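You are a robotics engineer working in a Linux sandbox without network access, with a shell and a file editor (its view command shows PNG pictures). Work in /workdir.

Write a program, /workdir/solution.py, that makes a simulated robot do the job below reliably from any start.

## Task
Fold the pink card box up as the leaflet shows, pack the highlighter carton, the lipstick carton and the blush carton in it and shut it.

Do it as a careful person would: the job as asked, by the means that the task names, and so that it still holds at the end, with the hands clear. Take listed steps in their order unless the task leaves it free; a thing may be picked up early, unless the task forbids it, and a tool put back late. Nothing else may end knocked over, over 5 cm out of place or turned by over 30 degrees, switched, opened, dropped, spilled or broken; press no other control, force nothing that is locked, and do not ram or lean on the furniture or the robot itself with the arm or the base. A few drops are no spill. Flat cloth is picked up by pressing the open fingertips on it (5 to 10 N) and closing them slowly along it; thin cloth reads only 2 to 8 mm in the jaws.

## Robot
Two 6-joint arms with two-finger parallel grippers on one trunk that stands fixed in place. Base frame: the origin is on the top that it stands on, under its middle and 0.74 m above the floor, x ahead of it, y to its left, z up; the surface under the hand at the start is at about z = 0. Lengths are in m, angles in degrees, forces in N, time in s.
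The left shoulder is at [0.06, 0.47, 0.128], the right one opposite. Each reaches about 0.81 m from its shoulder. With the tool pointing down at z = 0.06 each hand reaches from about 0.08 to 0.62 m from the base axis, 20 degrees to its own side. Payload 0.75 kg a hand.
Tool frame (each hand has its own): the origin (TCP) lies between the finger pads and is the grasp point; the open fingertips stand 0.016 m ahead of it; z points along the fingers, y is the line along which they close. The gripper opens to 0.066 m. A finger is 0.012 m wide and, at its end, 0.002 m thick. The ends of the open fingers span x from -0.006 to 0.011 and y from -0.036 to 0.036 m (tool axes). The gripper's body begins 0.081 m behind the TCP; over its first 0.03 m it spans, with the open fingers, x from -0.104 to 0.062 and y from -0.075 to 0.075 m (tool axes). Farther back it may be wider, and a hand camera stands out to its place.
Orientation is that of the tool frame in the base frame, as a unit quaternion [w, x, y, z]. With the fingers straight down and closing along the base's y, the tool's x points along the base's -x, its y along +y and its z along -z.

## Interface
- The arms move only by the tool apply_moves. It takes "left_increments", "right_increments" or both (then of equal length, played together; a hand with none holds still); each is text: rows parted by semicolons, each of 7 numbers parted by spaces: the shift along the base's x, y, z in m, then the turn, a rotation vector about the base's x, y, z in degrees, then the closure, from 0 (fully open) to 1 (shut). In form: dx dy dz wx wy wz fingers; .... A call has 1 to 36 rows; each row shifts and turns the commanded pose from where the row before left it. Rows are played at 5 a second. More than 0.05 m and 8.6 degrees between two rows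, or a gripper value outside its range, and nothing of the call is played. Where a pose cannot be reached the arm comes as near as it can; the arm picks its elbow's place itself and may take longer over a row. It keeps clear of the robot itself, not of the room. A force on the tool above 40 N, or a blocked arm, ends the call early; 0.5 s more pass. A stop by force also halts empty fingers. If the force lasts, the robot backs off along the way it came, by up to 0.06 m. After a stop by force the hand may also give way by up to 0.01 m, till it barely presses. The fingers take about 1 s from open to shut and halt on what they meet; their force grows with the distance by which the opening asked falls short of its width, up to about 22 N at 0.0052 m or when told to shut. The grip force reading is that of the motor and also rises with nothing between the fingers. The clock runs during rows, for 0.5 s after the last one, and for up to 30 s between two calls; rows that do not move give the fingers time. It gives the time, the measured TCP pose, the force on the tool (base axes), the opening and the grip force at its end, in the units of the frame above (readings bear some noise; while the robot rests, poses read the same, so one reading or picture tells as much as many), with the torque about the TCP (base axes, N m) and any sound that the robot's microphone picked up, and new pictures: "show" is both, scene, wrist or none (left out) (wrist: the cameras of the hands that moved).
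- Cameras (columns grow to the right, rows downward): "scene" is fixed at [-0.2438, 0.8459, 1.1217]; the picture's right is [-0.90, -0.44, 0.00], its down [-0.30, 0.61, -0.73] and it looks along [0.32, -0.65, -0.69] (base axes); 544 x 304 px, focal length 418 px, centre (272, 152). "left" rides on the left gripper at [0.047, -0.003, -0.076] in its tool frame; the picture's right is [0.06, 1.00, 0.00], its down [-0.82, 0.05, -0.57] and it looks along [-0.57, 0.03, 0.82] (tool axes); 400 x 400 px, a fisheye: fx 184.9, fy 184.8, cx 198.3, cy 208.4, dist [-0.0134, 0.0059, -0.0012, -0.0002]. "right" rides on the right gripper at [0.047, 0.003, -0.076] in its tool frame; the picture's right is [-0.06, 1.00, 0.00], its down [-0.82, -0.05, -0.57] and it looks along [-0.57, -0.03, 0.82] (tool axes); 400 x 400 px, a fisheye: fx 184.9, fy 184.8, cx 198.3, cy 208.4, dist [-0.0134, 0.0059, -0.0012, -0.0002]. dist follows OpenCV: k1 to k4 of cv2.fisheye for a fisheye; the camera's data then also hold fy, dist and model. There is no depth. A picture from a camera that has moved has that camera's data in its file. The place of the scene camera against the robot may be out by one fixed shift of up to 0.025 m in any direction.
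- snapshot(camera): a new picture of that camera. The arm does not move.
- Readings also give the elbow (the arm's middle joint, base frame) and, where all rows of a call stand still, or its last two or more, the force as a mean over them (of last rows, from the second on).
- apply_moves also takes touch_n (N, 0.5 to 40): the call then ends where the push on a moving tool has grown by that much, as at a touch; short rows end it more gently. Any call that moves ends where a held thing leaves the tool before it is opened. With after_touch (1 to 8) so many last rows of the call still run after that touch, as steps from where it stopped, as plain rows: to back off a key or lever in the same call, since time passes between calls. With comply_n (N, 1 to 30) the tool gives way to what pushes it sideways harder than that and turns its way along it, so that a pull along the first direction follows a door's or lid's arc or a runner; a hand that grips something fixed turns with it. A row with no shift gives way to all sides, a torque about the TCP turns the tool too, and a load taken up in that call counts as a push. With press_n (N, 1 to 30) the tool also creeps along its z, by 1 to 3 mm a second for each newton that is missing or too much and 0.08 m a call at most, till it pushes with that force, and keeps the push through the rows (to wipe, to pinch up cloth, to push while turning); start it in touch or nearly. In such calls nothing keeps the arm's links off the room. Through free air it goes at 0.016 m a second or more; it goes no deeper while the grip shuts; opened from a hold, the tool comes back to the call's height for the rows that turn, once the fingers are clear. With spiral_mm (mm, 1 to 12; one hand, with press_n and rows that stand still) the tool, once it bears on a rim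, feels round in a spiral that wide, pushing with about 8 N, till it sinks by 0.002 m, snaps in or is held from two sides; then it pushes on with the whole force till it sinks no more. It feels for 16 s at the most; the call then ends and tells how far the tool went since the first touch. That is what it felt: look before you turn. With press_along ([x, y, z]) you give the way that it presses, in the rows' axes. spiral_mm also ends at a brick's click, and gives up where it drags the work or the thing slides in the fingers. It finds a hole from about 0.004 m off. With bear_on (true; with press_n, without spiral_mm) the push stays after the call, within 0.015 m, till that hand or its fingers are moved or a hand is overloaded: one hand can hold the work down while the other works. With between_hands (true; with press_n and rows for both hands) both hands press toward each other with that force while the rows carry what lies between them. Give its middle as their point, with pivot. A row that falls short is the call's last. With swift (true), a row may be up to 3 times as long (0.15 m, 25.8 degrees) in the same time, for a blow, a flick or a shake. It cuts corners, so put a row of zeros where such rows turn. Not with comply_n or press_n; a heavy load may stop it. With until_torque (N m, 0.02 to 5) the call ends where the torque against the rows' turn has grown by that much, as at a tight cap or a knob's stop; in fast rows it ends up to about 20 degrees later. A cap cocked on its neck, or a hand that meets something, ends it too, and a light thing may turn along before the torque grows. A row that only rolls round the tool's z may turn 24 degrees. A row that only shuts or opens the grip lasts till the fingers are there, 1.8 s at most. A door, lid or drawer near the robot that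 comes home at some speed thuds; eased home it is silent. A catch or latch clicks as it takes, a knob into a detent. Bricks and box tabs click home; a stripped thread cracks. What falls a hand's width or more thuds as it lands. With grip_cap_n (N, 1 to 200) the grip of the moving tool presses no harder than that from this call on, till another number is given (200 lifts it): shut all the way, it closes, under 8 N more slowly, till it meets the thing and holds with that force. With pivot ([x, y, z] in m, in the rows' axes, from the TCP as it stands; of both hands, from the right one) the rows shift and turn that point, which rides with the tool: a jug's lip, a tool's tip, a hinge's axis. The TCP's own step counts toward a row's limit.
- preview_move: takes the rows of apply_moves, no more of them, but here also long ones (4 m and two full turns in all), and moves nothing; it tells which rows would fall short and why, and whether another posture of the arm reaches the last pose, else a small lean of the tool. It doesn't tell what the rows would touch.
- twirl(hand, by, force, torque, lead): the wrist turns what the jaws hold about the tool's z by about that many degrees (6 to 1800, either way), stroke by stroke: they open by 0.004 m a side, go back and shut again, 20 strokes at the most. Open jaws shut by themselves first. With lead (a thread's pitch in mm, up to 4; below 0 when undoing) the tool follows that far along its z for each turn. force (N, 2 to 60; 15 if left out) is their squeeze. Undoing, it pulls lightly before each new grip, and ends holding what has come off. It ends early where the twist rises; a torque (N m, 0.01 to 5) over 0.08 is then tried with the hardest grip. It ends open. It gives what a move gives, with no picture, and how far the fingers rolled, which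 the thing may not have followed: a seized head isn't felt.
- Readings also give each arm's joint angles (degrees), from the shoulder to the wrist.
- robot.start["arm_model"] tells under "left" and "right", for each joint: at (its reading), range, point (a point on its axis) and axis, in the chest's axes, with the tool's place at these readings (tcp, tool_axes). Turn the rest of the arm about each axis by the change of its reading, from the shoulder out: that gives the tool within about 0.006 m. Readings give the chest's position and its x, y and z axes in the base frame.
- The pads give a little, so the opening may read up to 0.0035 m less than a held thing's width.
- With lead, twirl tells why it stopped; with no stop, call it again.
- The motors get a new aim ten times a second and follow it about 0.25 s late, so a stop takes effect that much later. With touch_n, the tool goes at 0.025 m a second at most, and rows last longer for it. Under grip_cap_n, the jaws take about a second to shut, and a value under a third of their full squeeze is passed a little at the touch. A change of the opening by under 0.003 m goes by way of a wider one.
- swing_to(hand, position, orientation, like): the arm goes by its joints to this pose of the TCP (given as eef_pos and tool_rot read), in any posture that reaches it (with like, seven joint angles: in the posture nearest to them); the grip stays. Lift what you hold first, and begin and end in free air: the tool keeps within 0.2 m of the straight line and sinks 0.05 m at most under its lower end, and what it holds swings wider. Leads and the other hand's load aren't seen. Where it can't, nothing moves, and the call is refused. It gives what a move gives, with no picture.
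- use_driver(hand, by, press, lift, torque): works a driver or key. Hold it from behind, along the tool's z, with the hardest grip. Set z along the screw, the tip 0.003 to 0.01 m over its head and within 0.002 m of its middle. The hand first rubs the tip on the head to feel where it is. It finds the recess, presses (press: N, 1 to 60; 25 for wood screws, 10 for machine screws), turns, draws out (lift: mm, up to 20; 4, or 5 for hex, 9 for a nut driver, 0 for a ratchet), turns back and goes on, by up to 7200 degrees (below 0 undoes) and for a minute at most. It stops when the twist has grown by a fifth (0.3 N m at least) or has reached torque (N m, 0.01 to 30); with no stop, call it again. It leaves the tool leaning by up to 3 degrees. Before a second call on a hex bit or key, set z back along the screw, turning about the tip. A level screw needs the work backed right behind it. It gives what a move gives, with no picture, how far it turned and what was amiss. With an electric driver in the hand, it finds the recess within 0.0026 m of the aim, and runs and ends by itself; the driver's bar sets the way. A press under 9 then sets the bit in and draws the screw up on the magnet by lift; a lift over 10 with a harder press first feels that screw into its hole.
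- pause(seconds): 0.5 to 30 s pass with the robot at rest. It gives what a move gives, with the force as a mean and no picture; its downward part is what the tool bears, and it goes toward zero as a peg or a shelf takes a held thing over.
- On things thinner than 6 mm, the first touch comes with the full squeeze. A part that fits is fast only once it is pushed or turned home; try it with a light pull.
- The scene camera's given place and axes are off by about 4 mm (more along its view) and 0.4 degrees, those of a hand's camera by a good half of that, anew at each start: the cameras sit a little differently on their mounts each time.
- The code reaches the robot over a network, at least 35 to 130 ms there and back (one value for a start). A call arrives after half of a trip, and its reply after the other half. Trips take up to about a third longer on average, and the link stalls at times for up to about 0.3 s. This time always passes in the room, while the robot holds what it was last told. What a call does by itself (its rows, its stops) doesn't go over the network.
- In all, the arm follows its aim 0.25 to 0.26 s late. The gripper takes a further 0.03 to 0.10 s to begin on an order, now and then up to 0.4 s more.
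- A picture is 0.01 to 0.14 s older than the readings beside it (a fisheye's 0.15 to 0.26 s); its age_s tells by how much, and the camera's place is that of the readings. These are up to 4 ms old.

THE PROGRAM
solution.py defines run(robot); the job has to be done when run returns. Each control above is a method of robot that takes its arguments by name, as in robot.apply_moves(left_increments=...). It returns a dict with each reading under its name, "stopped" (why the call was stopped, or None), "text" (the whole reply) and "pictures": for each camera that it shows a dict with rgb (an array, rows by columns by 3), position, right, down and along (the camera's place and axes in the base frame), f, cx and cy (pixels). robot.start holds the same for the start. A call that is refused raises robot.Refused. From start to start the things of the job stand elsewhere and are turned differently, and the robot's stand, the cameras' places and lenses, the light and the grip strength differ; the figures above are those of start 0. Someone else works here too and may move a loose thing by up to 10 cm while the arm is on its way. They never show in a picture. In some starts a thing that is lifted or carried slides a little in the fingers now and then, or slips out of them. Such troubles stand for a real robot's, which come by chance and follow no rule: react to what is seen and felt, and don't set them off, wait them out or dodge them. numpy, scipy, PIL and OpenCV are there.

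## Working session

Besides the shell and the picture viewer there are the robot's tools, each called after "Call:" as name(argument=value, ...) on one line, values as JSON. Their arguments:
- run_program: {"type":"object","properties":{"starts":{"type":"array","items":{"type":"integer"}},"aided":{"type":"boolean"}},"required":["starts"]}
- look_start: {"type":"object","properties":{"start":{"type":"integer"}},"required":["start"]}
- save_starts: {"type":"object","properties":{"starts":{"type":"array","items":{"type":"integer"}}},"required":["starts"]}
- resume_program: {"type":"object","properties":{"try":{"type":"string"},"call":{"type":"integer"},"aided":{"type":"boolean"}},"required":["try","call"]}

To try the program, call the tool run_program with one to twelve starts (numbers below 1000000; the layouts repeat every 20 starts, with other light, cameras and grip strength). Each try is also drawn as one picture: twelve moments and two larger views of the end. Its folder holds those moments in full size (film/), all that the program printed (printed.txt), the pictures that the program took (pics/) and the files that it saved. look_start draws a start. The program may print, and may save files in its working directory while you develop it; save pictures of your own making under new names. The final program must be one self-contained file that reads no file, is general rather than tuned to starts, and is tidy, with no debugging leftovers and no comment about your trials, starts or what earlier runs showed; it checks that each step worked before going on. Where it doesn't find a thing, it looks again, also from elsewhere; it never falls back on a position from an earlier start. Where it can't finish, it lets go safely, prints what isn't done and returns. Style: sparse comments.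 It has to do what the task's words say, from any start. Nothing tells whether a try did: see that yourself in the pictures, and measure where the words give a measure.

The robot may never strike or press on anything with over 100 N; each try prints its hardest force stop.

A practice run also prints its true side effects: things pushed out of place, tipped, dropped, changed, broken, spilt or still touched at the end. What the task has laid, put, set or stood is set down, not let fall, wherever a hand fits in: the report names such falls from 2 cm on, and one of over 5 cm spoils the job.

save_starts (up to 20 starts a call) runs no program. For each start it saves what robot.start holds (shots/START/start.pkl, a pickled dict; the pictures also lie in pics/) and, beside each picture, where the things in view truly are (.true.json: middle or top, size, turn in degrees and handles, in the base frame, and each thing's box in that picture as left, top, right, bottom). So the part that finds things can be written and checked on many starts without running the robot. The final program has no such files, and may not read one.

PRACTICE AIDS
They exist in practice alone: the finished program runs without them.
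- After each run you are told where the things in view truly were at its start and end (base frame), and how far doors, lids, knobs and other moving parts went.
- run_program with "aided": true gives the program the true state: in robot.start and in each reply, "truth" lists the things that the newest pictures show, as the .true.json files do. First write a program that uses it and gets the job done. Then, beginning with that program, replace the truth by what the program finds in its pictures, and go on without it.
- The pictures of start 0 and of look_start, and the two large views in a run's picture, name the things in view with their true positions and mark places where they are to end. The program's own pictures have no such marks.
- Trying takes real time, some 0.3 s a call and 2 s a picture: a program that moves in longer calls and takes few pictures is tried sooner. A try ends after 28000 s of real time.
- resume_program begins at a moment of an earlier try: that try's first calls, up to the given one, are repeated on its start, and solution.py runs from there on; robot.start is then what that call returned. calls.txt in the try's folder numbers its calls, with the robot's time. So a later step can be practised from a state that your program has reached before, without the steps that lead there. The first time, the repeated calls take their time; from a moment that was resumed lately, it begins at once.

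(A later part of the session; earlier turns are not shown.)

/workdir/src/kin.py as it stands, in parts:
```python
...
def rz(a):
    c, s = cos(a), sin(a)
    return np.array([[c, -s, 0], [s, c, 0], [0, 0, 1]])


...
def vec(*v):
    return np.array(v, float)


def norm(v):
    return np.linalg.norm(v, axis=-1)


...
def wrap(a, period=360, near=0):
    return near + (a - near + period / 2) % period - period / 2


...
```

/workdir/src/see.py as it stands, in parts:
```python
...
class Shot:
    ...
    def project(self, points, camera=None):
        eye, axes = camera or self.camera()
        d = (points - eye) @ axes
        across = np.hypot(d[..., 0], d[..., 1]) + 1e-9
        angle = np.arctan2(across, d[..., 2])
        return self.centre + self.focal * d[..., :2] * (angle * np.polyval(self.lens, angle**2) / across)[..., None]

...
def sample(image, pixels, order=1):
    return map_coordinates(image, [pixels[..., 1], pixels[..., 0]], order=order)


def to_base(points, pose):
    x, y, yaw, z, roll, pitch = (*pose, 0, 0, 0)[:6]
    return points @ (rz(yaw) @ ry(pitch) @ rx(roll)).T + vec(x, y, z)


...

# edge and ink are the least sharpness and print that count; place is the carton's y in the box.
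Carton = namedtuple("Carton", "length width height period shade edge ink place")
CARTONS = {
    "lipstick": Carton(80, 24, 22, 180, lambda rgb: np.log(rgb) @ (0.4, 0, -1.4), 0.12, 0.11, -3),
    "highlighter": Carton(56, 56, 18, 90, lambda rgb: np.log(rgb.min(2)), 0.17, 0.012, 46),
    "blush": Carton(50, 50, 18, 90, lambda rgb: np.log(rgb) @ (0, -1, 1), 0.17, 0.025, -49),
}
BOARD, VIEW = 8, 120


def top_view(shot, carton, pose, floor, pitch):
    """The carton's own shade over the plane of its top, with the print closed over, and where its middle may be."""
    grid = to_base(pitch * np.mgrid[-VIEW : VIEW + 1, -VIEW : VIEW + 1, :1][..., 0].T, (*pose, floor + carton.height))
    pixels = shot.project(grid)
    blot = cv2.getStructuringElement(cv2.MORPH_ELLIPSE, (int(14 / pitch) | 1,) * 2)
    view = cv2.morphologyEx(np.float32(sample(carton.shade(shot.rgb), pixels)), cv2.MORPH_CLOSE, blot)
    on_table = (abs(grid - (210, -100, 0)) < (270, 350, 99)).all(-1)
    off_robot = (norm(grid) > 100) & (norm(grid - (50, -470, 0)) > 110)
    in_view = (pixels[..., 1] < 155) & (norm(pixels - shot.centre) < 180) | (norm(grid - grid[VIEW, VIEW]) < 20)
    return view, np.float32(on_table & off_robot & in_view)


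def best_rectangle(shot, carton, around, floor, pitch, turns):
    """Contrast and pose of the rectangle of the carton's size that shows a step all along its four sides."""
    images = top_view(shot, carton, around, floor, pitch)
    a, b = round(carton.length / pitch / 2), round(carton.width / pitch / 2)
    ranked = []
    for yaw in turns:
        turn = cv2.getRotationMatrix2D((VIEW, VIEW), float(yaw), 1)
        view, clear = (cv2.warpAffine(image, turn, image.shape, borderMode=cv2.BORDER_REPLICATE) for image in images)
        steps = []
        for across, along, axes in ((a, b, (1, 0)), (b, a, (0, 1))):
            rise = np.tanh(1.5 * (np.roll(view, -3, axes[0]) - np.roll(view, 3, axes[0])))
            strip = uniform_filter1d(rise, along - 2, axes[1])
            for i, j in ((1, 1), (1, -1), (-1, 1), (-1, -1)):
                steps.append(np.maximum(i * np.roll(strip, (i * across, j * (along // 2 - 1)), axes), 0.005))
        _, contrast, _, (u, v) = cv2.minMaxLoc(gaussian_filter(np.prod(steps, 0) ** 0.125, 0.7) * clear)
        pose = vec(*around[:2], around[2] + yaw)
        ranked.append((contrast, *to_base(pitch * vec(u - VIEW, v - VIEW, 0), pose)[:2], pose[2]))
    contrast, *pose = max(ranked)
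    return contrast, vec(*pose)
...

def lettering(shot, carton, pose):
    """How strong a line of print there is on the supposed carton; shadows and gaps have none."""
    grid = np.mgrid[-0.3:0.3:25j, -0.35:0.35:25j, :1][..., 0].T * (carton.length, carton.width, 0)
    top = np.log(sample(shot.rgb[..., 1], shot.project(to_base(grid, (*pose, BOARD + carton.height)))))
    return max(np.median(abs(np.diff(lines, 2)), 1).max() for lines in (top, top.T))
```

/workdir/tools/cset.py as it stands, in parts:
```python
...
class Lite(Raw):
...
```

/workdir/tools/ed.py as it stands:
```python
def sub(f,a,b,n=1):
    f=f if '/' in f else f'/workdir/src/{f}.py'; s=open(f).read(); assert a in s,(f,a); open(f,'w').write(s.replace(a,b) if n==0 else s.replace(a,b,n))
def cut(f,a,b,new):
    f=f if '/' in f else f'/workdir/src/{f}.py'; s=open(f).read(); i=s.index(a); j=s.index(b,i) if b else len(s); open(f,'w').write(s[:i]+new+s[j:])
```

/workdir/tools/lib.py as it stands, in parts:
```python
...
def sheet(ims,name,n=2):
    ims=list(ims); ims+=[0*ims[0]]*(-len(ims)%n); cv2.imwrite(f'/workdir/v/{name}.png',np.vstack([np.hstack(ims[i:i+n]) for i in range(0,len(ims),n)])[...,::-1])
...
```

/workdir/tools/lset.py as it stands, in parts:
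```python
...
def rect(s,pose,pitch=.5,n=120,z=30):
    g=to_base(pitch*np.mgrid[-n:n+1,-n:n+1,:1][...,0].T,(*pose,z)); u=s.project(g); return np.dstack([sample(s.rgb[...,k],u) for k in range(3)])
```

```bash
cd /workdir && ./py - <<'E'
from ed import *
cut('see','# edge and ink are the least','def lettering','''# edge and ink are the least sharpness and print that count; place is the carton's y in the box.
Carton = namedtuple("Carton", "length width height period shade edge ink place")
CARTONS = {
    "lipstick": Carton(80, 24, 22, 180, lambda rgb: np.log(rgb) @ (0.4, 0, -1.4), 0.12, 0.11, -3),
    "highlighter": Carton(56, 56, 18, 90, lambda rgb: np.log(rgb.min(2)), 0.17, 0.012, 46),
    "blush": Carton(50, 50, 18, 90, lambda rgb: np.log(rgb) @ (0, -1, 1), 0.17, 0.025, -49),
}
BOARD, VIEW = 8, 120


def top_view(shot, image, pose, pitch):
    """An image laid out over the plane of a carton's top, and where the carton's middle may be in it."""
    grid = to_base(pitch * np.mgrid[-VIEW : VIEW + 1, -VIEW : VIEW + 1, :1][..., 0].T, pose)
    pixels = shot.project(grid)
    on_table = (abs(grid - (210, -100, 0)) < (270, 350, 99)).all(-1)
    off_robot = (norm(grid) > 100) & (norm(grid - (50, -470, 0)) > 110)
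    in_view = (pixels[..., 1] < 155) & (norm(pixels - shot.centre) < 180) | (norm(grid - grid[VIEW, VIEW]) < 20)
    return np.float32(sample(image, pixels)), np.float32(on_table & off_robot & in_view)


def best_pose(score, images, around, pitch, turns):
    ranked = []
    for yaw in turns:
        turn = cv2.getRotationMatrix2D((VIEW, VIEW), float(yaw), 1)
        view, clear = (cv2.warpAffine(image, turn, image.shape, borderMode=cv2.BORDER_REPLICATE) for image in images)
        _, best, _, (u, v) = cv2.minMaxLoc(score(view) * clear)
        pose = vec(*around[:2], around[2] + yaw)
        ranked.append((best, *to_base(pitch * vec(u - VIEW, v - VIEW, 0), pose)[:2], pose[2]))
    best, *pose = max(ranked)
    return best, vec(*pose)


def best_rectangle(shot, carton, around, floor, pitch, turns):
    """Contrast and pose of the rectangle of the carton's size that shows a step all along its four sides."""
    a, b = round(carton.length / pitch / 2), round(carton.width / pitch / 2)

    def contrast(view):
        steps = []
        for across, along, axes in ((a, b, (1, 0)), (b, a, (0, 1))):
            rise = np.tanh(1.5 * (np.roll(view, -3, axes[0]) - np.roll(view, 3, axes[0])))
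            strip = uniform_filter1d(rise, along - 2, axes[1])
            for i, j in ((1, 1), (1, -1), (-1, 1), (-1, -1)):
                steps.append(np.maximum(i * np.roll(strip, (i * across, j * (along // 2 - 1)), axes), 0.005))
        return gaussian_filter(np.prod(steps, 0) ** 0.125, 0.7)

    shade, clear = top_view(shot, carton.shade(shot.rgb), (*around, floor + carton.height), pitch)
    blot = cv2.getStructuringElement(cv2.MORPH_ELLIPSE, (int(14 / pitch) | 1,) * 2)
    return best_pose(contrast, (cv2.morphologyEx(shade, cv2.MORPH_CLOSE, blot), clear), around, pitch, turns)


def best_print(shot, carton, around, pitch, turns):
    """Likeness and pose of the two lines of light print that show even where the black carton is lost in shadow."""
    y, x = np.mgrid[-11 : 11.1 : pitch, -38 : 38.1 : pitch]
    lines = (abs(x) < 29.6) & (abs(y - 2.5) < 3.6) | (abs(x) < 19.6) & (abs(y + 6.5) < 3.6)
    lines = gaussian_filter(np.float32(lines - lines.mean()), (0.7 / pitch, 2 / pitch))

    def likeness(view):
        mean, square = (cv2.blur(v, lines.shape[::-1]) for v in (view, view**2))
        return cv2.filter2D(view, -1, lines / lines.std() / lines.size) / np.sqrt(square - mean**2 + 0.01)

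    light, clear = top_view(shot, np.log(shot.rgb[..., 0]), (*around, BOARD + carton.height), pitch)
    return best_pose(likeness, (gaussian_filter(light, 0.7 / pitch), clear), around, pitch, turns)


def spot_carton(shot, carton, around):
    return best_rectangle(shot, carton, (*around[:2], 0), BOARD, 2, range(0, carton.period, 5))


def measure_carton(shot, carton, pose):
    if carton is CARTONS["lipstick"]:
        likeness, seen = best_print(shot, carton, pose, 1, range(0, 360, 5))
        if likeness > 0.6:
            return best_print(shot, carton, seen, 0.5, range(-4, 5))
    fits = [best_rectangle(shot, carton, pose, floor, 0.5, range(-15, 16)) for floor in (0, BOARD / 2, BOARD)]
    return max(fits, key=lambda fit: fit[0])


''')
E
cat > tools/tprint.py <<'E'
from lset import *
from multiprocessing import Pool
c=CARTONS['lipstick']
U=T+[(s[0],s[2],s[3],s[4],s[5]) for s in S if s[1]=='lipstick' and (s[2] in('box','nofar','nonear') or s[0][0]=='7')]+[(s[0],'nohover',s[3],s[4],None) for s in S if s[1]!='lipstick' and s[2]=='hover']
def one(i):
    tag,kind,j,at,ref=U[i]; s=Lite(j)
    if kind=='far': at=ref+(5,5,22)
    a,p=best_print(s,c,at,1,range(0,360,5)); m,q=best_print(s,c,p,.5,range(-4,5))
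    e=(np.nan,)*3 if ref is None else (*(rz(-ref[2])@(q-ref))[:2],wrap(q[2]-ref[2],180))
    return a,m,*e
t=time.time()
with Pool(2) as Q: r=np.array(Q.map(one,range(len(U))))
print((time.time()-t)/len(U)*2)
for kind in ('far','near','hover','box','nofar','nonear','nohover'):
    I=[i for i,u in enumerate(U) if u[1]==kind]; x=r[I]
    print(kind,len(I),'coarse',np.percentile(x[:,0],[0,5,50,95,100]),'fine',np.percentile(x[:,1],[0,5,50,100]),'err95',np.percentile(abs(x[:,2:]),95,axis=0),'max',abs(x[:,2:]).max(0))
    if kind in('near','hover','box'): print('   ',[(U[i][0],r[i].round(2).tolist()) for i in I if abs(r[i,2:]).max()>6 or r[i,0]<.62])
E
time OMP_NUM_THREADS=1 ./py tools/tprint.py
```

```text
644
266
0.39975862069563434
far 116 coarse [0.   0.58 0.82 0.85 0.86] fine [0.   0.37 0.84 0.87] err95 [ 84.23 168.51  69.  ] max [106.48 214.99  89.  ]
near 96 coarse [0.73 0.74 0.82 0.86 0.87] fine [0.67 0.74 0.83 0.88] err95 [ 4.12 81.72  1.  ] max [ 17.96 128.76  73.  ]
    [('051_start400:26', [0.82, 0.83, 2.6, -6.51, -1.0]), ('051_start400:33', [0.81, 0.83, 2.07, -6.93, -1.0]), ('051_start400:60', [0.81, 0.84, 0.58, -7.03, -1.0]), ('051_start400:91', [0.8, 0.83, 4.34, -6.23, -1.0]), ('051_start400:143', [0.83, 0.84, 0.68, -6.78, 0.0]), ('051_start401:81', [0.75, 0.67, 17.96, -128.76, -73.0]), ('051_start404:26', [0.78, 0.81, 1.5, -7.6, -1.0]), ('051_start404:52', [0.82, 0.84, -0.09, -7.54, 0.0]), ('051_start404:53', [0.75, 0.74, 2.99, -82.11, -1.0]), ('051_start404:54', [0.79, 0.8, -0.2, -7.8, 0.0]), ('051_start404:56', [0.78, 0.79, -0.37, -7.85, 0.0]), ('051_start404:57', [0.76, 0.74, 2.83, -81.76, 0.0]), ('051_start404:64', [0.82, 0.83, -0.59, -7.53, 0.0]), ('051_start404:65', [0.75, 0.73, 2.41, -82.1, 0.0]), ('051_start404:66', [0.79, 0.81, -0.62, -7.6, 0.0]), ('051_start404:68',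 [0.77, 0.78, -0.87, -7.33, 0.0]), ('051_start404:69', [0.75, 0.74, 2.94, -81.7, 0.0]), ('051_start404:76', [0.83, 0.84, -0.09, -7.53, 0.0]), ('051_start404:83', [0.83, 0.84, -0.59, -8.03, 0.0]), ('051_start404:84', [0.75, 0.74, 2.8, -82.37, 0.0]), ('051_start404:85', [0.8, 0.81, -0.62, -7.64, 0.0]), ('051_start404:87', [0.77, 0.8, -0.39, -7.83, 0.0]), ('051_start404:92', [0.82, 0.83, -0.03, -8.05, 0.0]), ('051_start404:93', [0.83, 0.85, -0.38, -7.73, 0.0]), ('042_start110:271', [0.79, 0.82, 3.07, -7.23, 1.0]), ('042_start116:266', [0.82, 0.85, 0.09, -6.98, 0.0]), ('044_start200:285', [0.83, 0.84, 2.6, -6.51, -1.0]), ('044_start200:294', [0.82, 0.83, 2.6, -6.52, -1.0])]
hover 61 coarse [0.59 0.63 0.77 0.82 0.82] fine [0.39 0.47 0.79 0.86] err95 [27.97 80.88 79.  ] max [ 40.59 162.04  90.  ]
    [('051_start400:27', [0.59, 0.47, 30.98, 162.04, 65.0]), ('051_start400:34', [0.79, 0.83, 2.33, -7.29, -1.0]), ('051_start400:61', [0.79, 0.81, 0.72, -7.52, -1.0]), ('051_start400:92', [0.8, 0.84, 4.88, -6.22, -1.0]), ('051_start400:117', [0.82, 0.84, 4.39, -6.09, -1.0]), ('051_start400:144', [0.78, 0.8, 0.57, -7.2, 0.0]), ('051_start401:53', [0.72, 0.71, -0.62, -72.84, 1.0]), ('051_start404:27', [0.75, 0.8, 2.21, -7.78, 0.0]), ('051_start404:58', [0.62, 0.61, 25.45, -60.1, -90.0]), ('051_start404:70', [0.63, 0.64, 25.28, -59.07, 89.0]), ('051_start404:77', [0.61, 0.39, 15.52, 137.89, 74.0]), ('051_start404:94', [0.7, 0.46, 38.92, 99.73, 75.0]), ('051_start418:53', [0.74, 0.73, 18.33, -32.17, 1.0]), ('051_start7432:52', [0.77, 0.4, 40.59, 55.98, 82.0]), ('042_start110:272', [0.72, 0.76, 2.93, -7.15, 1.0]), ('042_start116:267', [0.77, 0.8, -0.24, -7.6, 0.0]), ('044_start200:286', [0.74, 0.78, 3.43, -7.0, 0.0]), ('044_start200:295', [0.81, 0.83, 3.46, -7.02, 0.0]), ('044_start208:278',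 [0.71, 0.66, 27.97, -80.88, -79.0]), ('044_start211:281', [0.78, 0.81, 3.75, -6.12, -1.0]), ('7432_339', [0.78, 0.78, -21.16, 28.3, 4.0])]
box 31 coarse [0.67 0.7  0.75 0.77 0.77] fine [0.68 0.72 0.77 0.79] err95 [1.5  0.75 1.  ] max [1.52 1.   1.  ]
    []
nofar 60 coarse [0.54 0.61 0.65 0.76 0.79] fine [0.33 0.48 0.64 0.75] err95 [nan nan nan] max [nan nan nan]
nonear 60 coarse [0.58 0.59 0.67 0.77 0.77] fine [0.44 0.58 0.74 0.75] err95 [nan nan nan] max [nan nan nan]
nohover 60 coarse [0.53 0.55 0.64 0.75 0.77] fine [0.53 0.54 0.66 0.75] err95 [nan nan nan] max [nan nan nan]
real	1m37.405s
user	3m8.546s
sys	0m1.639s
```

```bash
cd /workdir && cat >> tools/tprint.py <<'E'
ims=[]
I=sorted([i for i,u in enumerate(U) if u[1][:2]=='no' or abs(r[i,2:]).max()>12],key=lambda i:-r[i,1])
for i in I[:84:4]:
    tag,kind,j,at,ref=U[i]; s=Lite(j)
    if kind=='far': at=ref+(5,5,22)
    a,p=best_print(s,c,at,1,range(0,360,5))
    im=np.uint8(np.clip((rect(s,p)/s.level)**.6*255,0,255))[::-1].copy(); cv2.putText(im,tag[9:]+kind+' %.2f'%a,(2,12),0,.4,(255,255,0)); cv2.rectangle(im,(44,98),(196,142),(255,0,0)); ims.append(im)
sheet(ims,'lip',7)
E
time OMP_NUM_THREADS=1 ./py tools/tprint.py | tail -1
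```

```text
nohover 60 coarse [0.53 0.55 0.64 0.75 0.77] fine [0.53 0.54 0.66 0.75] err95 [nan nan nan] max [nan nan nan]
real	1m25.422s
user	2m39.786s
sys	0m1.638s
```

View /workdir/v/lip.png

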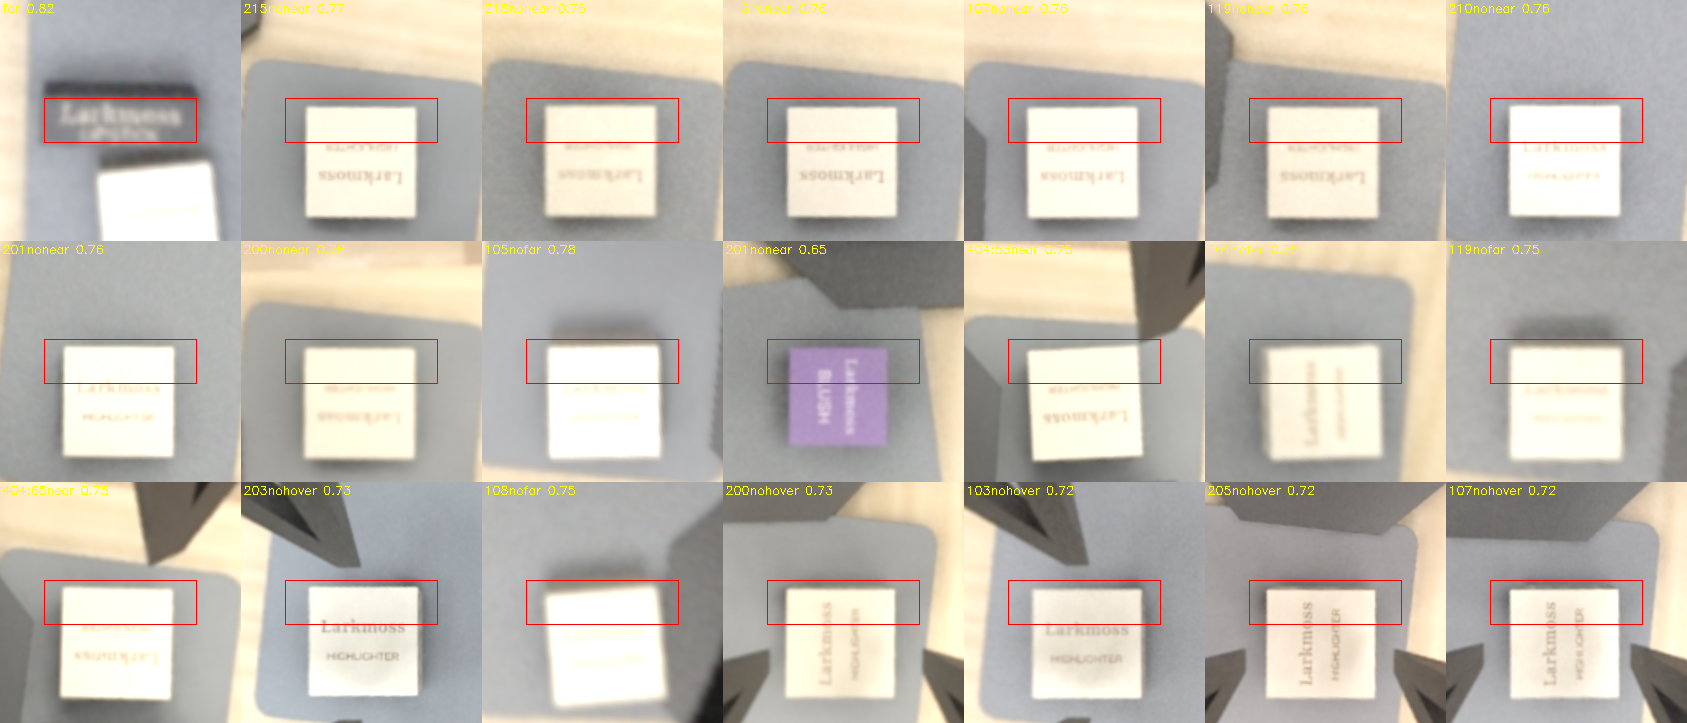

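```bash
cd /workdir && ./py - <<'E'
from ed import *
cut('see','def top_view','def spot_carton','''def top_view(shot, pose, pitch):
    """Points of a grid over the plane of a carton's top, and their pixels."""
    grid = to_base(pitch * np.mgrid[-VIEW : VIEW + 1, -VIEW : VIEW + 1, :1][..., 0].T, pose)
    return grid, shot.project(grid)


def best_pose(score, views, around, pitch, turns):
    ranked = []
    for yaw in turns:
        turn = cv2.getRotationMatrix2D((VIEW, VIEW), float(yaw), 1)
        turned = (cv2.warpAffine(np.float32(view), turn, view.shape, borderMode=cv2.BORDER_REPLICATE) for view in views)
        _, best, _, (u, v) = cv2.minMaxLoc(score(*turned))
        pose = vec(*around[:2], around[2] + yaw)
        ranked.append((best, *to_base(pitch * vec(u - VIEW, v - VIEW, 0), pose)[:2], pose[2]))
    best, *pose = max(ranked)
    return best, vec(*pose)


def best_rectangle(shot, carton, around, floor, pitch, turns):
    """Contrast and pose of the rectangle of the carton's size that shows a step all along its four sides."""
    a, b = round(carton.length / pitch / 2), round(carton.width / pitch / 2)

    def contrast(view, clear):
        steps = []
        for across, along, axes in ((a, b, (1, 0)), (b, a, (0, 1))):
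            rise = np.tanh(1.5 * (np.roll(view, -3, axes[0]) - np.roll(view, 3, axes[0])))
            strip = uniform_filter1d(rise, along - 2, axes[1])
            for i, j in ((1, 1), (1, -1), (-1, 1), (-1, -1)):
                steps.append(np.maximum(i * np.roll(strip, (i * across, j * (along // 2 - 1)), axes), 0.005))
        return gaussian_filter(np.prod(steps, 0) ** 0.125, 0.7) * clear

    grid, pixels = top_view(shot, (*around, floor + carton.height), pitch)
    unprinted = cv2.morphologyEx(np.float32(sample(carton.shade(shot.rgb), pixels)), cv2.MORPH_CLOSE, blot(14 / pitch))
    on_table = (abs(grid - (210, -100, 0)) < (270, 350, 99)).all(-1)
    off_robot = (norm(grid) > 100) & (norm(grid - (50, -470, 0)) > 110)
    in_view = (pixels[..., 1] < 155) & (norm(pixels - shot.centre) < 180) | (norm(grid - grid[VIEW, VIEW]) < 20)
    return best_pose(contrast, (unprinted, on_table & off_robot & in_view), around, pitch, turns)


def best_print(shot, carton, around, pitch, turns):
    """Likeness and pose of the two lines of light print that show even where the black carton is lost in shadow."""
    y, x = np.mgrid[-11 : 11.1 : pitch, -38 : 38.1 : pitch]
    lines = (abs(x) < 29.6) & (abs(y - 2.5) < 3.6) | (abs(x) < 19.6) & (abs(y + 6.5) < 3.6)
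    lines = gaussian_filter(lines - lines.mean(), (0.7 / pitch, 2 / pitch))

    def likeness(view, strokes):
        mean, square = (cv2.blur(v, lines.shape[::-1]) for v in (view, view**2))
        return cv2.filter2D(strokes, -1, lines / lines.std() / lines.size) / np.sqrt(square - mean**2 + 0.02)

    _, pixels = top_view(shot, (*around, BOARD + carton.height), pitch)
    light = gaussian_filter(np.float32(sample(np.log(shot.rgb[..., 0]), pixels)), 0.7 / pitch)
    return best_pose(likeness, (light, cv2.morphologyEx(light, cv2.MORPH_TOPHAT, blot(20 / pitch))), around, pitch, turns)


''')
sub('see','def top_view','''def blot(size):
    return cv2.getStructuringElement(cv2.MORPH_ELLIPSE, (int(size) | 1,) * 2)


def top_view''')
E
sed -i 's/abs(r\[i,2:\]).max()>6 or/abs(r[i,2:]).max()>8.5 or/' tools/tprint.py; time OMP_NUM_THREADS=1 ./py tools/tprint.py
```

```text
644
266
0.3807053969911307
far 116 coarse [0.12 0.5  0.62 0.8  1.49] fine [0.11 0.15 0.63 0.83] err95 [ 88.8  179.94  84.  ] max [176.24 209.67  89.  ]
near 96 coarse [0.6  0.61 0.7  0.86 1.24] fine [0.12 0.14 0.69 0.79] err95 [ 66.86 137.62  62.75] max [101.17 178.02  83.  ]
    [('051_start400:26', [0.61, 0.63, 2.1, -6.5, -1.0]), ('051_start400:33', [0.72, 0.57, -7.41, -69.3, -62.0]), ('051_start400:116', [0.76, 0.14, 89.37, -139.11, 80.0]), ('051_start401:110', [1.24, 0.13, 8.36, 137.12, -41.0]), ('051_start401:201', [0.98, 0.27, 93.34, 126.52, -55.0]), ('051_start404:26', [0.72, 0.15, -19.28, 81.38, -31.0]), ('051_start404:53', [0.61, 0.15, 64.23, 105.91, -59.0]), ('051_start404:65', [0.6, 0.61, -1.38, -7.64, 0.0]), ('051_start404:69', [0.77, 0.12, -16.39, -71.7, -79.0]), ('051_start404:84', [0.62, 0.64, -0.61, -7.71, 0.0]), ('051_start413:76', [0.91, 0.17, 45.13, -173.0, 47.0]), ('051_start418:81', [0.61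, 0.21, 91.5, -139.65, 53.0]), ('051_start418:150', [0.65, 0.25, -1.3, -178.02, 83.0]), ('051_start7432:114', [0.85, 0.15, 10.23, 134.29, -48.0]), ('051_start7432:129', [0.86, 0.17, 35.21, 99.86, 55.0]), ('051_start7432:144', [0.81, 0.14, 11.69, 132.97, -49.0]), ('051_start7432:159', [0.86, 0.14, 8.92, 135.97, -48.0]), ('051_start7432:167', [0.87, 0.15, 10.79, 134.41, -48.0]), ('042_start103:304', [0.6, 0.63, -0.9, -5.35, -1.0]), ('042_start105:269', [0.69, 0.13, -23.82, 87.51, 65.0]), ('042_start108:267', [0.86, 0.32, 0.07, 72.8, -7.0]), ('042_start112:279', [0.61, 0.62, 0.17, 0.02, 0.0]), ('044_start200:285', [0.61, 0.63, 2.07, -7.0, 0.0]), ('044_start200:294', [0.6, 0.62, 2.09, -7.0, -1.0]), ('044_start203:273', [0.7, 0.48, 101.17, 176.82, 44.0]), ('044_start211:280', [0.68, 0.35, -74.75, 89.46, 75.0]), ('044_start213:263', [0.61, 0.64, -3.26, -0.16, -1.0])]
hover 61 coarse [0.65 0.65 0.7  0.82 0.96] fine [0.1  0.15 0.31 0.8 ] err95 [ 87.87 128.48  88.  ] max [158.19 194.12  90.  ]
    [('051_start400:27', [0.72, 0.31, -50.96, 95.91, -90.0]), ('051_start400:34', [0.69, 0.3, -59.0, -125.95, -82.0]), ('051_start400:92', [0.68, 0.33, -39.31, -81.7, -78.0]), ('051_start400:117', [0.77, 0.1, 149.06, 119.54, 17.0]), ('051_start400:144', [0.83, 0.13, 16.46, 131.32, -42.0]), ('051_start401:27', [0.96, 0.34, -21.83, -75.47, 32.0]), ('051_start401:118', [0.72, 0.33, 77.07, -125.39, 84.0]), ('051_start401:202', [0.73, 0.19, -16.54, 142.87, 69.0]), ('051_start404:58', [0.69, 0.27, -87.87, 102.29, -85.0]), ('051_start404:70', [0.7, 0.33, -67.45, 64.67, -89.0]), ('051_start404:77', [0.68, 0.29, -158.19, 60.94, -88.0]), ('051_start404:94', [0.65, 0.3, -60.8, 66.31, 88.0]), ('051_start413:27', [0.76, 0.21, 10.16, 80.01, -63.0]), ('051_start413:77', [0.7, 0.26, -53.54, -118.38, -78.0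]), ('051_start413:147', [0.65, 0.31, -44.21, -79.69, -74.0]), ('051_start413:171', [0.65, 0.3, -46.87, -74.14, -81.0]), ('051_start418:82', [0.65, 0.29, -36.92, -79.76, -73.0]), ('051_start418:151', [0.68, 0.31, -45.1, -75.41, -79.0]), ('051_start7432:52', [0.69, 0.29, -72.66, 128.48, 82.0]), ('051_start7432:84', [0.65, 0.3, -77.21, 117.77, 86.0]), ('051_start7432:121', [0.69, 0.32, -85.54, 107.98, -86.0]), ('051_start7432:136', [0.67, 0.34, -69.92, 69.27, -85.0]), ('051_start7432:151', [0.7, 0.31, -85.26, 111.19, -86.0]), ('042_start103:305', [0.71, 0.18, -14.74, -111.87, -37.0]), ('042_start105:270', [0.78, 0.23, 12.81, 85.75, -63.0]), ('042_start110:272', [0.73, 0.31, -20.41, -79.36, 33.0]), ('042_start112:280', [0.69, 0.34, -60.68, 120.14, 81.0]), ('042_start114:281', [0.78, 0.12, 11.71, 76.79, -64.0]), ('042_start116:267', [0.7, 0.31, -61.17, 114.3, 80.0]), ('042_start118:296', [0.7, 0.3, -43.47, -78.65, -78.0]), ('042_start119:270', [0.68, 0.31, -58.44, 123.41, 80.0]), ('044_start200:295', [0.69, 0.31, -78.8, 118.14, 85.0]), ('044_start201:282', [0.95, 0.31, -20.04, -76.72, 32.0]), ('044_start206:273', [0.75, 0.46, -29.57, 194.12, -63.0]), ('044_start209:334', [0.76, 0.15, 92.3, 125.69, -63.0]), ('044_start211:281', [0.69, 0.17, 49.37, -64.39, -49.0]), ('044_start213:264', [0.68, 0.24, 35.71, -52.15, -49.0]), ('044_start215:285', [0.82, 0.21, 8.83, 83.86, -61.0]), ('7432_339', [0.69, 0.29, 79.72, -124.78, 85.0])]
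box 31 coarse [0.37 0.38 0.51 0.63 0.66] fine [0.24 0.32 0.51 0.68] err95 [71.66 48.86  3.  ] max [142.74 100.13   6.  ]
    [('042_start103', [0.42, 0.42, 1.98, -0.48, -1.0]), ('042_start105', [0.52, 0.53, 0.5, -0.49, -1.0]), ('042_start107', [0.48, 0.5, 2.0, -0.01, -1.0]), ('042_start108', [0.38, 0.38, 2.5, 0.5, -1.0]), ('042_start112', [0.63, 0.24, 140.81, -96.22, 6.0]), ('042_start114', [0.53, 0.54, 1.01, 0.01, -1.0]), ('042_start116', [0.49, 0.51, 2.01, -0.0, -1.0]), ('042_start118', [0.53, 0.26, 142.74, -100.13, 5.0]), ('042_start119', [0.44, 0.45, 1.01, 0.5, -1.0]), ('044_start202', [0.51, 0.52, 2.0, -0.0, 0.0]), ('044_start203', [0.56, 0.57, 0.5, 0.0, -1.0]), ('044_start206', [0.47, 0.48, 0.5, -0.0, 0.0]), ('044_start208', [0.51, 0.53, 0.99, -0.01, -1.0]), ('044_start209', [0.47, 0.49, 2.51, -0.01, -1.0]), ('044_start211', [0.53, 0.54, 2.0, -0.5, -1.0]), ('044_start213', [0.44, 0.45, 1.5, -0.0, 0.0]), ('044_start215', [0.53, 0.54, -0.49, -0.0, -1.0]), ('044_start217', [0.45, 0.47, 2.01, -0.0, -1.0]), ('045_start204', [0.55, 0.57, 1.0, 0.0, 0.0]), ('045_start205', [0.53, 0.55, 1.0, 0.0, 0.0]), ('045_start207', [0.37, 0.37, 0.51, -0.01, -1.0]), ('045_start210', [0.61, 0.63, 2.0, 1.0, 0.0]), ('045_start212', [0.48, 0.49, 2.02, -0.09, 0.0]), ('045_start214', [0.54, 0.55, 1.0, -0.5, 0.0]), ('045_start216', [0.5, 0.51, 0.5, -0.01, -1.0]), ('045_start218', [0.38, 0.39, -0.0, -0.5, 0.0]), ('045_start219', [0.47, 0.48, 1.98, -0.04, 1.0]), ('045_start221', [0.57, 0.58, 0.5, 1.49, -1.0]), ('045_start229', [0.43, 0.44, 1.5, 0.5, -1.0])]
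nofar 60 coarse [0.16 0.22 0.46 0.78 0.85] fine [0.03 0.04 0.12 0.63] err95 [nan nan nan] max [nan nan nan]
nonear 60 coarse [0.24 0.26 0.41 0.58 0.72] fine [0.06 0.09 0.2  0.85] err95 [nan nan nan] max [nan nan nan]
nohover 60 coarse [0.62 0.63 0.67 0.71 0.79] fine [0.24 0.25 0.31 0.39] err95 [nan nan nan] max [nan nan nan]
real	1m39.509s
user	3m6.302s
sys	0m1.488s
```

```bash
cd /workdir && ./py - <<'E'
from ed import *
cut('see','    lines = gaussian_filter(lines - lines.mean()','def spot_carton','''    lines = 0.6 * gaussian_filter(lines - lines.mean(), (0.7 / pitch, 2 / pitch))

    def likeness(view):
        mean, square = (cv2.blur(v, lines.shape[::-1]) for v in (view, view**2))
        return 2 * cv2.filter2D(view, -1, lines / lines.size) / (square - mean**2 + lines.var()) * (mean < -0.7)

    light = sample(np.log(shot.rgb[..., 1] / shot.level), top_view(shot, (*around, BOARD + carton.height), pitch)[1])
    return best_pose(likeness, [gaussian_filter(light, 0.7 / pitch)], around, pitch, turns)


''')
sub('see','''def blot(size):
    return cv2.getStructuringElement(cv2.MORPH_ELLIPSE, (int(size) | 1,) * 2)


''','')
sub('see','''    unprinted = cv2.morphologyEx(np.float32(sample(carton.shade(shot.rgb), pixels)), cv2.MORPH_CLOSE, blot(14 / pitch))''','''    blot = cv2.getStructuringElement(cv2.MORPH_ELLIPSE, (int(14 / pitch) | 1,) * 2)
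    unprinted = cv2.morphologyEx(np.float32(sample(carton.shade(shot.rgb), pixels)), cv2.MORPH_CLOSE, blot)''')
E
sed -i 's/or r\[i,0\]<.62\])/or r[i,0]<.66][:12])/' tools/tprint.py; time OMP_NUM_THREADS=1 ./py tools/tprint.py
```

```text
644
266
0.3069798296148127
far 116 coarse [0.   0.46 0.86 0.89 0.9 ] fine [0.   0.37 0.88 0.92] err95 [ 74.6  125.35  53.  ] max [199.57 257.94  80.  ]
near 96 coarse [0.71 0.74 0.85 0.89 0.91] fine [0.72 0.76 0.87 0.91] err95 [4.08 7.88 1.  ] max [5.06 8.19 3.  ]
    []
hover 61 coarse [0.64 0.67 0.78 0.83 0.84] fine [0.36 0.43 0.82 0.86] err95 [37.5  48.54 72.  ] max [40.64 95.62 87.  ]
    [('051_start400:27', [0.64, 0.48, -0.93, 95.62, -56.0]), ('051_start401:53', [0.67, 0.66, -9.21, 42.78, 85.0]), ('051_start404:58', [0.71, 0.39, 40.64, 48.38, 72.0]), ('051_start404:70', [0.71, 0.4, 37.5, 47.77, 68.0]), ('051_start404:77', [0.7, 0.36, 37.89, 48.54, 69.0]), ('051_start404:94', [0.72, 0.43, 38.27, 47.08, 70.0]), ('051_start418:53', [0.74, 0.48, 18.8, 58.12, 87.0]), ('051_start7432:52', [0.72, 0.45, 32.89, 55.26, 74.0]), ('051_start7432:151', [0.65, 0.67, 0.25, 0.03, 0.0])]
box 31 coarse [0.81 0.83 0.87 0.89 0.89] fine [0.83 0.85 0.88 0.9 ] err95 [2. 1. 1.] max [2. 1. 1.]
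    []
nofar 60 coarse [0.43 0.44 0.53 0.68 0.69] fine [0.19 0.24 0.45 0.55] err95 [nan nan nan] max [nan nan nan]
nonear 60 coarse [0.36 0.39 0.48 0.56 0.67] fine [0.24 0.33 0.47 0.61] err95 [nan nan nan] max [nan nan nan]
nohover 60 coarse [0.46 0.48 0.54 0.59 0.62] fine [0.28 0.3  0.47 0.62] err95 [nan nan nan] max [nan nan nan]
real	1m21.982s
user	2m31.959s
sys	0m1.851s
```

View /workdir/v/lip.png

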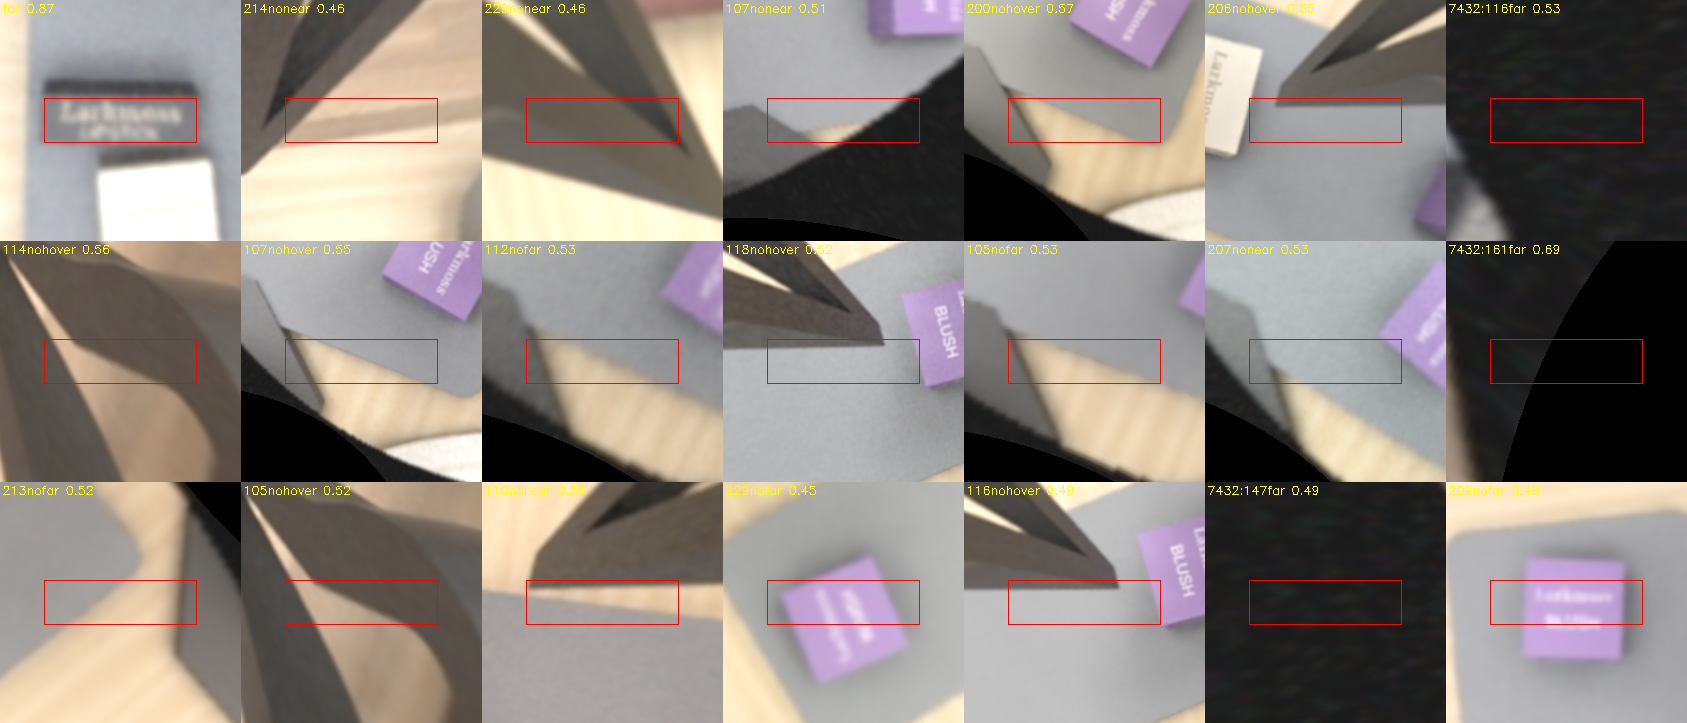

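```bash
cd /workdir && ./py - <<'E'
from ed import *
cut('see','def best_print','def spot_carton','''def best_print(shot, carton, around, pitch, turns):
    """Likeness and pose of the two lines of light print that show even where the black carton is lost in shadow."""
    y, x = np.mgrid[-11 : 11.1 : pitch, -38 : 38.1 : pitch]
    smear = partial(gaussian_filter, sigma=(0.7 / pitch, 2 / pitch))
    lines = (abs(x) < 29.6) & (abs(y - 2.5) < 3.6) | (abs(x) < 19.6) & (abs(y + 6.5) < 3.6)
    lines = 0.6 * smear(lines - lines.mean())
    grid, pixels = top_view(shot, (*around, BOARD + carton.height), pitch)
    near = norm(grid - grid[VIEW, VIEW]) < 40 * pitch

    def likeness(view):
        view = smear(view)
        mean, square = (cv2.blur(v, lines.shape[::-1]) for v in (view, view**2))
        shared = 2 * cv2.filter2D(view, -1, lines / lines.size) / (square - mean**2 + lines.var())
        return shared * (near & (mean < -0.7))

    return best_pose(likeness, [np.log(sample(shot.rgb[..., 1], pixels) / shot.level)], around, pitch, turns)


''')
cut('see','def measure_carton','def lettering','''def measure_carton(shot, carton, pose):
    if carton is CARTONS["lipstick"]:
        _, rough = best_print(shot, carton, pose, 1, range(0, 360, 5))
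        likeness, seen = best_print(shot, carton, rough, 0.5, range(-4, 5))
        if likeness > 0.68:
            return likeness, vec(*seen[:2], wrap(seen[2], 180, pose[2]))
    fits = [best_rectangle(shot, carton, pose, floor, 0.5, range(-15, 16)) for floor in (0, BOARD / 2, BOARD)]
    return max(fits, key=lambda fit: fit[0])


''')
E
sed -i 's/or r\[i,0\]<.66\]/or r[i,1]<.75]/' tools/tprint.py; time OMP_NUM_THREADS=1 ./py tools/tprint.py; sed -n '/^def sample/,/^def /p' src/see.py
```

```text
644
266
0.3968711529881501
far 116 coarse [ nan  nan 0.   0.88 0.9 ] fine [  nan   nan -0.    0.92] err95 [192.93 259.42  40.  ] max [198.14 259.42  40.  ]
near 96 coarse [ 0. -0. -0.  0.  0.] fine [0.   0.03 0.13 0.3 ] err95 [118.14 163.    28.  ] max [181.03 183.47  43.  ]
    [('051_start400:26', [-0.0, 0.1, -89.19, 144.47, -3.0]), ('051_start400:33', [-0.0, 0.12, -118.09, 153.72, -12.0]), ('051_start400:60', [-0.0, 0.06, -118.27, 153.14, -12.0]), ('051_start400:91', [-0.0, 0.1, -67.89, 172.6, -28.0]), ('051_start400:116', [-0.0, 0.12, -81.65, 151.03, -5.0]), ('051_start400:143', [-0.0, 0.06, -123.18, 148.15, -10.0]), ('051_start401:26', [-0.0, 0.14, 79.49, -137.27, -14.0]), ('051_start401:52', [-0.0, 0.15, 86.36, -147.06, -5.0]), ('051_start401:81', [-0.0, 0.18, 46.18, -161.16, -19.0]), ('051_start401:110', [-0.0, 0.14, 90.1, -130.54, -2.0]), ('051_start401:117', [-0.0, 0.26, 75.4, -144.31, -16.0]), ('051_start401:143', [-0.0, 0.26, 86.31, -153.42, -13.0])]
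hover 61 coarse [0. 0. 0. 0. 0.] fine [0.   0.18 0.26 0.32] err95 [126.08 155.61  21.  ] max [137.16 164.35  33.  ]
    [('051_start400:27', [0.0, 0.28, -115.02, 164.35, -5.0]), ('051_start400:34', [0.0, 0.31, -99.85, 150.71, -9.0]), ('051_start400:61', [0.0, 0.29, -105.69, 147.19, -9.0]), ('051_start400:92', [0.0, 0.31, -90.88, 146.26, -15.0]), ('051_start400:117', [0.0, 0.27, -76.42, 158.46, -20.0]), ('051_start400:144', [0.0, 0.28, -102.35, 143.11, -12.0]), ('051_start401:27', [0.0, 0.23, 97.68, -151.03, -15.0]), ('051_start401:53', [0.0, 0.22, 127.05, -131.66, -7.0]), ('051_start401:82', [-0.0, 0.2, 97.75, -145.35, -19.0]), ('051_start401:118', [0.0, 0.22, 94.2, -148.8, -16.0]), ('051_start401:144', [0.0, 0.23, 107.82, -148.82, -15.0]), ('051_start401:176', [0.0, 0.24, 107.01, -149.38, -14.0])]
box 31 coarse [0.8  0.83 0.88 0.9  0.9 ] fine [0.83 0.86 0.89 0.91] err95 [1.5 1.  1. ] max [1.52 1.01 1.  ]
    []
nofar 60 coarse [0.   0.16 0.38 0.49 0.5 ] fine [0.01 0.23 0.43 0.5 ] err95 [nan nan nan] max [nan nan nan]
nonear 60 coarse [ 0. -0.  0.  0.  0.] fine [ 0.   -0.    0.11  0.44] err95 [nan nan nan] max [nan nan nan]
nohover 60 coarse [0. 0. 0. 0. 0.] fine [ 0.   -0.    0.25  0.33] err95 [nan nan nan] max [nan nan nan]
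def sample(image, pixels, order=1):
    return map_coordinates(image, [pixels[..., 1], pixels[..., 0]], order=order)


def to_base(points, pose):lib:607: RuntimeWarning: divide by zero encountered in log
lib:607: RuntimeWarning: divide by zero encountered in log
lib:604: RuntimeWarning: invalid value encountered in subtract
lib:604: RuntimeWarning: invalid value encountered in subtract
numpy/lib/_function_base_impl.py:4671: RuntimeWarning: invalid value encountered in subtract
  diff_b_a = subtract(b, a)
lib:607: RuntimeWarning: divide by zero encountered in log
lib:604: RuntimeWarning: invalid value encountered in subtract

real	1m44.453s
user	3m13.672s
sys	0m1.906s
```

```bash
cd /workdir && ./py - <<'E'
from ed import *
sub('see','[np.log(sample(shot.rgb[..., 1], pixels) / shot.level)]','[sample(np.log(shot.rgb[..., 1] / shot.level), pixels)]')
E
time OMP_NUM_THREADS=1 ./py tools/tprint.py
```

```text
644
266
0.4015081598738994
far 116 coarse [0.   0.19 0.87 0.9  0.9 ] fine [0.   0.19 0.89 0.94] err95 [11.73 30.69 40.  ] max [ 30.89 259.42  82.  ]
near 96 coarse [0.71 0.74 0.87 0.92 0.94] fine [0.74 0.77 0.9  0.94] err95 [4.07 7.87 1.  ] max [5.51 8.19 3.  ]
    [('051_start404:65', [0.71, 0.74, -1.38, -7.64, 0.0])]
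hover 61 coarse [0.6  0.61 0.84 0.89 0.89] fine [0.59 0.65 0.88 0.92] err95 [4.25 8.04 1.  ] max [37.42 26.17  7.  ]
    [('051_start400:27', [0.6, 0.59, 37.42, 26.17, 7.0]), ('051_start404:58', [0.61, 0.64, -0.95, -8.04, 0.0]), ('051_start404:70', [0.6, 0.64, -0.72, -8.29, 0.0]), ('051_start404:77', [0.61, 0.65, -0.32, -8.0, -1.0]), ('051_start404:94', [0.66, 0.69, -0.91, -8.08, 0.0]), ('051_start7432:121', [0.67, 0.69, 0.26, -0.06, 0.0]), ('051_start7432:136', [0.69, 0.72, 0.2, -0.15, 0.0]), ('051_start7432:151', [0.66, 0.69, 0.25, 0.03, 0.0])]
box 31 coarse [0.8  0.83 0.88 0.9  0.9 ] fine [0.83 0.86 0.89 0.91] err95 [1.5 1.  1. ] max [1.52 1.5  1.  ]
    []
nofar 60 coarse [0.   0.16 0.38 0.49 0.5 ] fine [0.01 0.23 0.43 0.5 ] err95 [nan nan nan] max [nan nan nan]
nonear 60 coarse [0.   0.13 0.41 0.47 0.52] fine [0.   0.16 0.41 0.52] err95 [nan nan nan] max [nan nan nan]
nohover 60 coarse [0.3  0.4  0.47 0.49 0.52] fine [0.3  0.4  0.46 0.5 ] err95 [nan nan nan] max [nan nan nan]
real	1m47.233s
user	3m13.877s
sys	0m1.707s
```

```bash
cd /workdir && ./py - <<'E'
from ed import *
sub('see','likeness > 0.68','likeness > 0.58')
E
./pr 051_start401 150 | sed -n '/PLACE highlighter 8/,/RESULT/p' | grep -v -e ' park ' -e let_go | sed -n '7,52p'; echo; ./pr 051_start400 150 | sed -n '/PLACE blush 2/,$p' | head -14
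```

```text
#172 set_down |r[14 -239 20] e[-0.9 1.5 -0.8] F[0 0 5]  lips(242 -304 19 -166/0) high(291 -301 17 -171/0)
#174 shoot |r[-18 -164 178] e[2.1 -0.1 -0.4] F[-2 -2 -2]  
  spot_carton 0.62 [ 245.7 -302.4  105. ]
#175 shoot |r[19 -199 107] e[2.3 -0.2 -1.1] F[1 0 3]  
  spot_carton 0.69 [ 247.6 -301.8  105. ]
  measure_carton 0.33 [ 247.  -301.5  109. ]
  lettering 0.486
#176 pick |r[20 -244 45] e[1.6 -2. -1.1] F[0 0 2]  
  measure_carton 0.41 [ 246.7 -302.2  -70. ]
#177 pick |r[17 -243 45] e[-0.6 -1.4 -0.6] F[3 1 -1]  
#178 feel_down |r[18 -241 33] e[0.5 1.1 0.1] F[0 1 2]  
#179 feel_down |r[18 -241 31] e[0. 1.5 0.7] F[1 0 3]  
#180 feel_down |r[17 -241 28] e[-0.1 1.2 0.3] F[0 0 2]  
#181 feel_down |r[17 -241 27] e[-0.1 1.1 1.2] F[0 0 6]  
#182 feel_down |r[18 -241 26] e[0.5 1.3 3.4] F[-4 -1 16]  
#183 pick |r[18 -239 50] e[0.6 2.7 4.2] F[2 0 -1]  
#184 feel_down |r[17 -240 33] e[-0.4 1.8 0.3] F[1 1 3]  
#185 feel_down |r[17 -241 31] e[-0.5 1.5 0.8] F[1 1 3]  
#186 feel_down |r[18 -240 28] e[0.4 2.1 -0. ] F[0 0 3]  
#187 feel_down |r[18 -240 26] e[0.3 1.7 1. ] F[-2 0 12]  
#188 pick |r[18 -240 49] e[0.1 2.2 2.8] F[1 2 -2]  
#189 feel_down |r[16 -240 33] e[-1.3 1.8 0.1] F[1 1 4]  
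#190 feel_down |r[17 -240 31] e[-0.5 2. 0.6] F[1 0 3]  
#191 feel_down |r[17 -240 29] e[-0.8 1.8 1.1] F[0 1 4]  
#192 feel_down |r[17 -240 26] e[-0.6 1.7 0.4] F[0 1 3]  
#193 feel_down |r[16 -240 24] e[-1.3 1.6 0.8] F[0 1 2]  
#194 feel_down |r[16 -241 21] e[-1.5 1.1 0.9] F[1 1 3]  
#195 feel_down |r[17 -241 20] e[-0.5 1.3 1.9] F[-3 -1 13]  
TROUBLE the fingers do not get down beside the lipstick carton
#200 shoot |r[-20 -163 178] e[-0.6 1.6 -0.3] F[-2 -3 -3]  
  spot_carton 0.61 [ 243.8 -302.9  105. ]
#201 shoot |r[15 -198 107] e[0.5 1.4 -1.9] F[0 1 3]  
  spot_carton 0.60 [ 246.8 -299.6  110. ]
  measure_carton 0.40 [ 246. -302.  107.]
  lettering 0.547
#202 pick |r[14 -243 45] e[-2.7 -1.2 -1.2] F[1 0 3]  
  measure_carton 0.59 [ 244.2 -302.9  -76. ]
#203 pick |r[12 -242 45] e[-3.2 -0.2 -1.2] F[0 1 -2]  
#204 feel_down |r[16 -240 34] e[0.9 1.8 0.6] F[1 1 2]  
#205 feel_down |r[16 -240 31] e[0.7 1.7 0. ] F[1 0 2]  
#206 feel_down |r[16 -240 28] e[1.2 1.8 0.3] F[1 0 3]  
#207 feel_down |r[16 -240 26] e[1.4 1.7 0.7] F[1 1 3]  
#208 feel_down |r[16 -241 23] e[0.5 1.3 -0.2] F[1 1 3]  
#209 feel_down |r[15 -241 20] e[0.1 1.1 -0. ] F[1 0 3]  
#210 feel_down |r[15 -241 18] e[0.3 1. 0.5] F[2 1 3]  
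#211 feel_down |r[15 -241 16] e[0.2 0.8 0. ] F[1 1 3]  

PLACE blush 2 [ 157.2 -311.2 -108. ]
#169 main |r[108 -226 87] e[1.2 0.9 2.7] F[0 -3 -2] o23.0  lips(166 -309 90 -19/12)
#170 set_down |r[109 -228 80] e[1.6 -0.7 2.7] F[1 0 2] o23.0  lips(166 -311 83 -19/12)
#171 set_down |r[108 -228 60] e[0.9 -0.8 1.4] F[-1 1 2] o23.0  lips(165 -310 64 -19/13)
#172 set_down |r[108 -228 45] e[0.6 -1. -0.1] F[0 0 3] o23.0  lips(165 -310 48 -19/13)
#173 feel_down |r[108 -228 30] e[1. -0.5 6.6] F[-2 -10 36] o23.3  blus(200 -326 17 -18/1) lips(165 -310 35 -20/3)
#174 set_down |r[108 -225 26] e[1.1 2. 6.6] F[-2 -8 38] o24.8  blus(201 -324 17 -18/1) lips(166 -309 35 -19/8)
#175 set_down |r[109 -225 27] e[2.3 2.3 7.4] F[-1 -7 39] o23.6 ['stopped in row 1 (right hand): the force on the tool passed its limit at 42 N (the re
Traceback (most recent call last):
  File "solution.py", line 1331, in run
    main(job,[numbered(i,*s) for i,s in enumerate(job.steps())])
    ~~~~^^^^^^^^^^^^^^^^^^^^^^^^^^^^^^^^^^^^^^^^^^^^^^^^^^^^^^^^
  File "solution.py", line 1354, in main
    job.go('right',Way((75+h)*Z,aim(180,max(tilt,12),0)),frame=fr); job.set_down('lipstick',(BOARD+h)*Z,fr); job.park('right')
```

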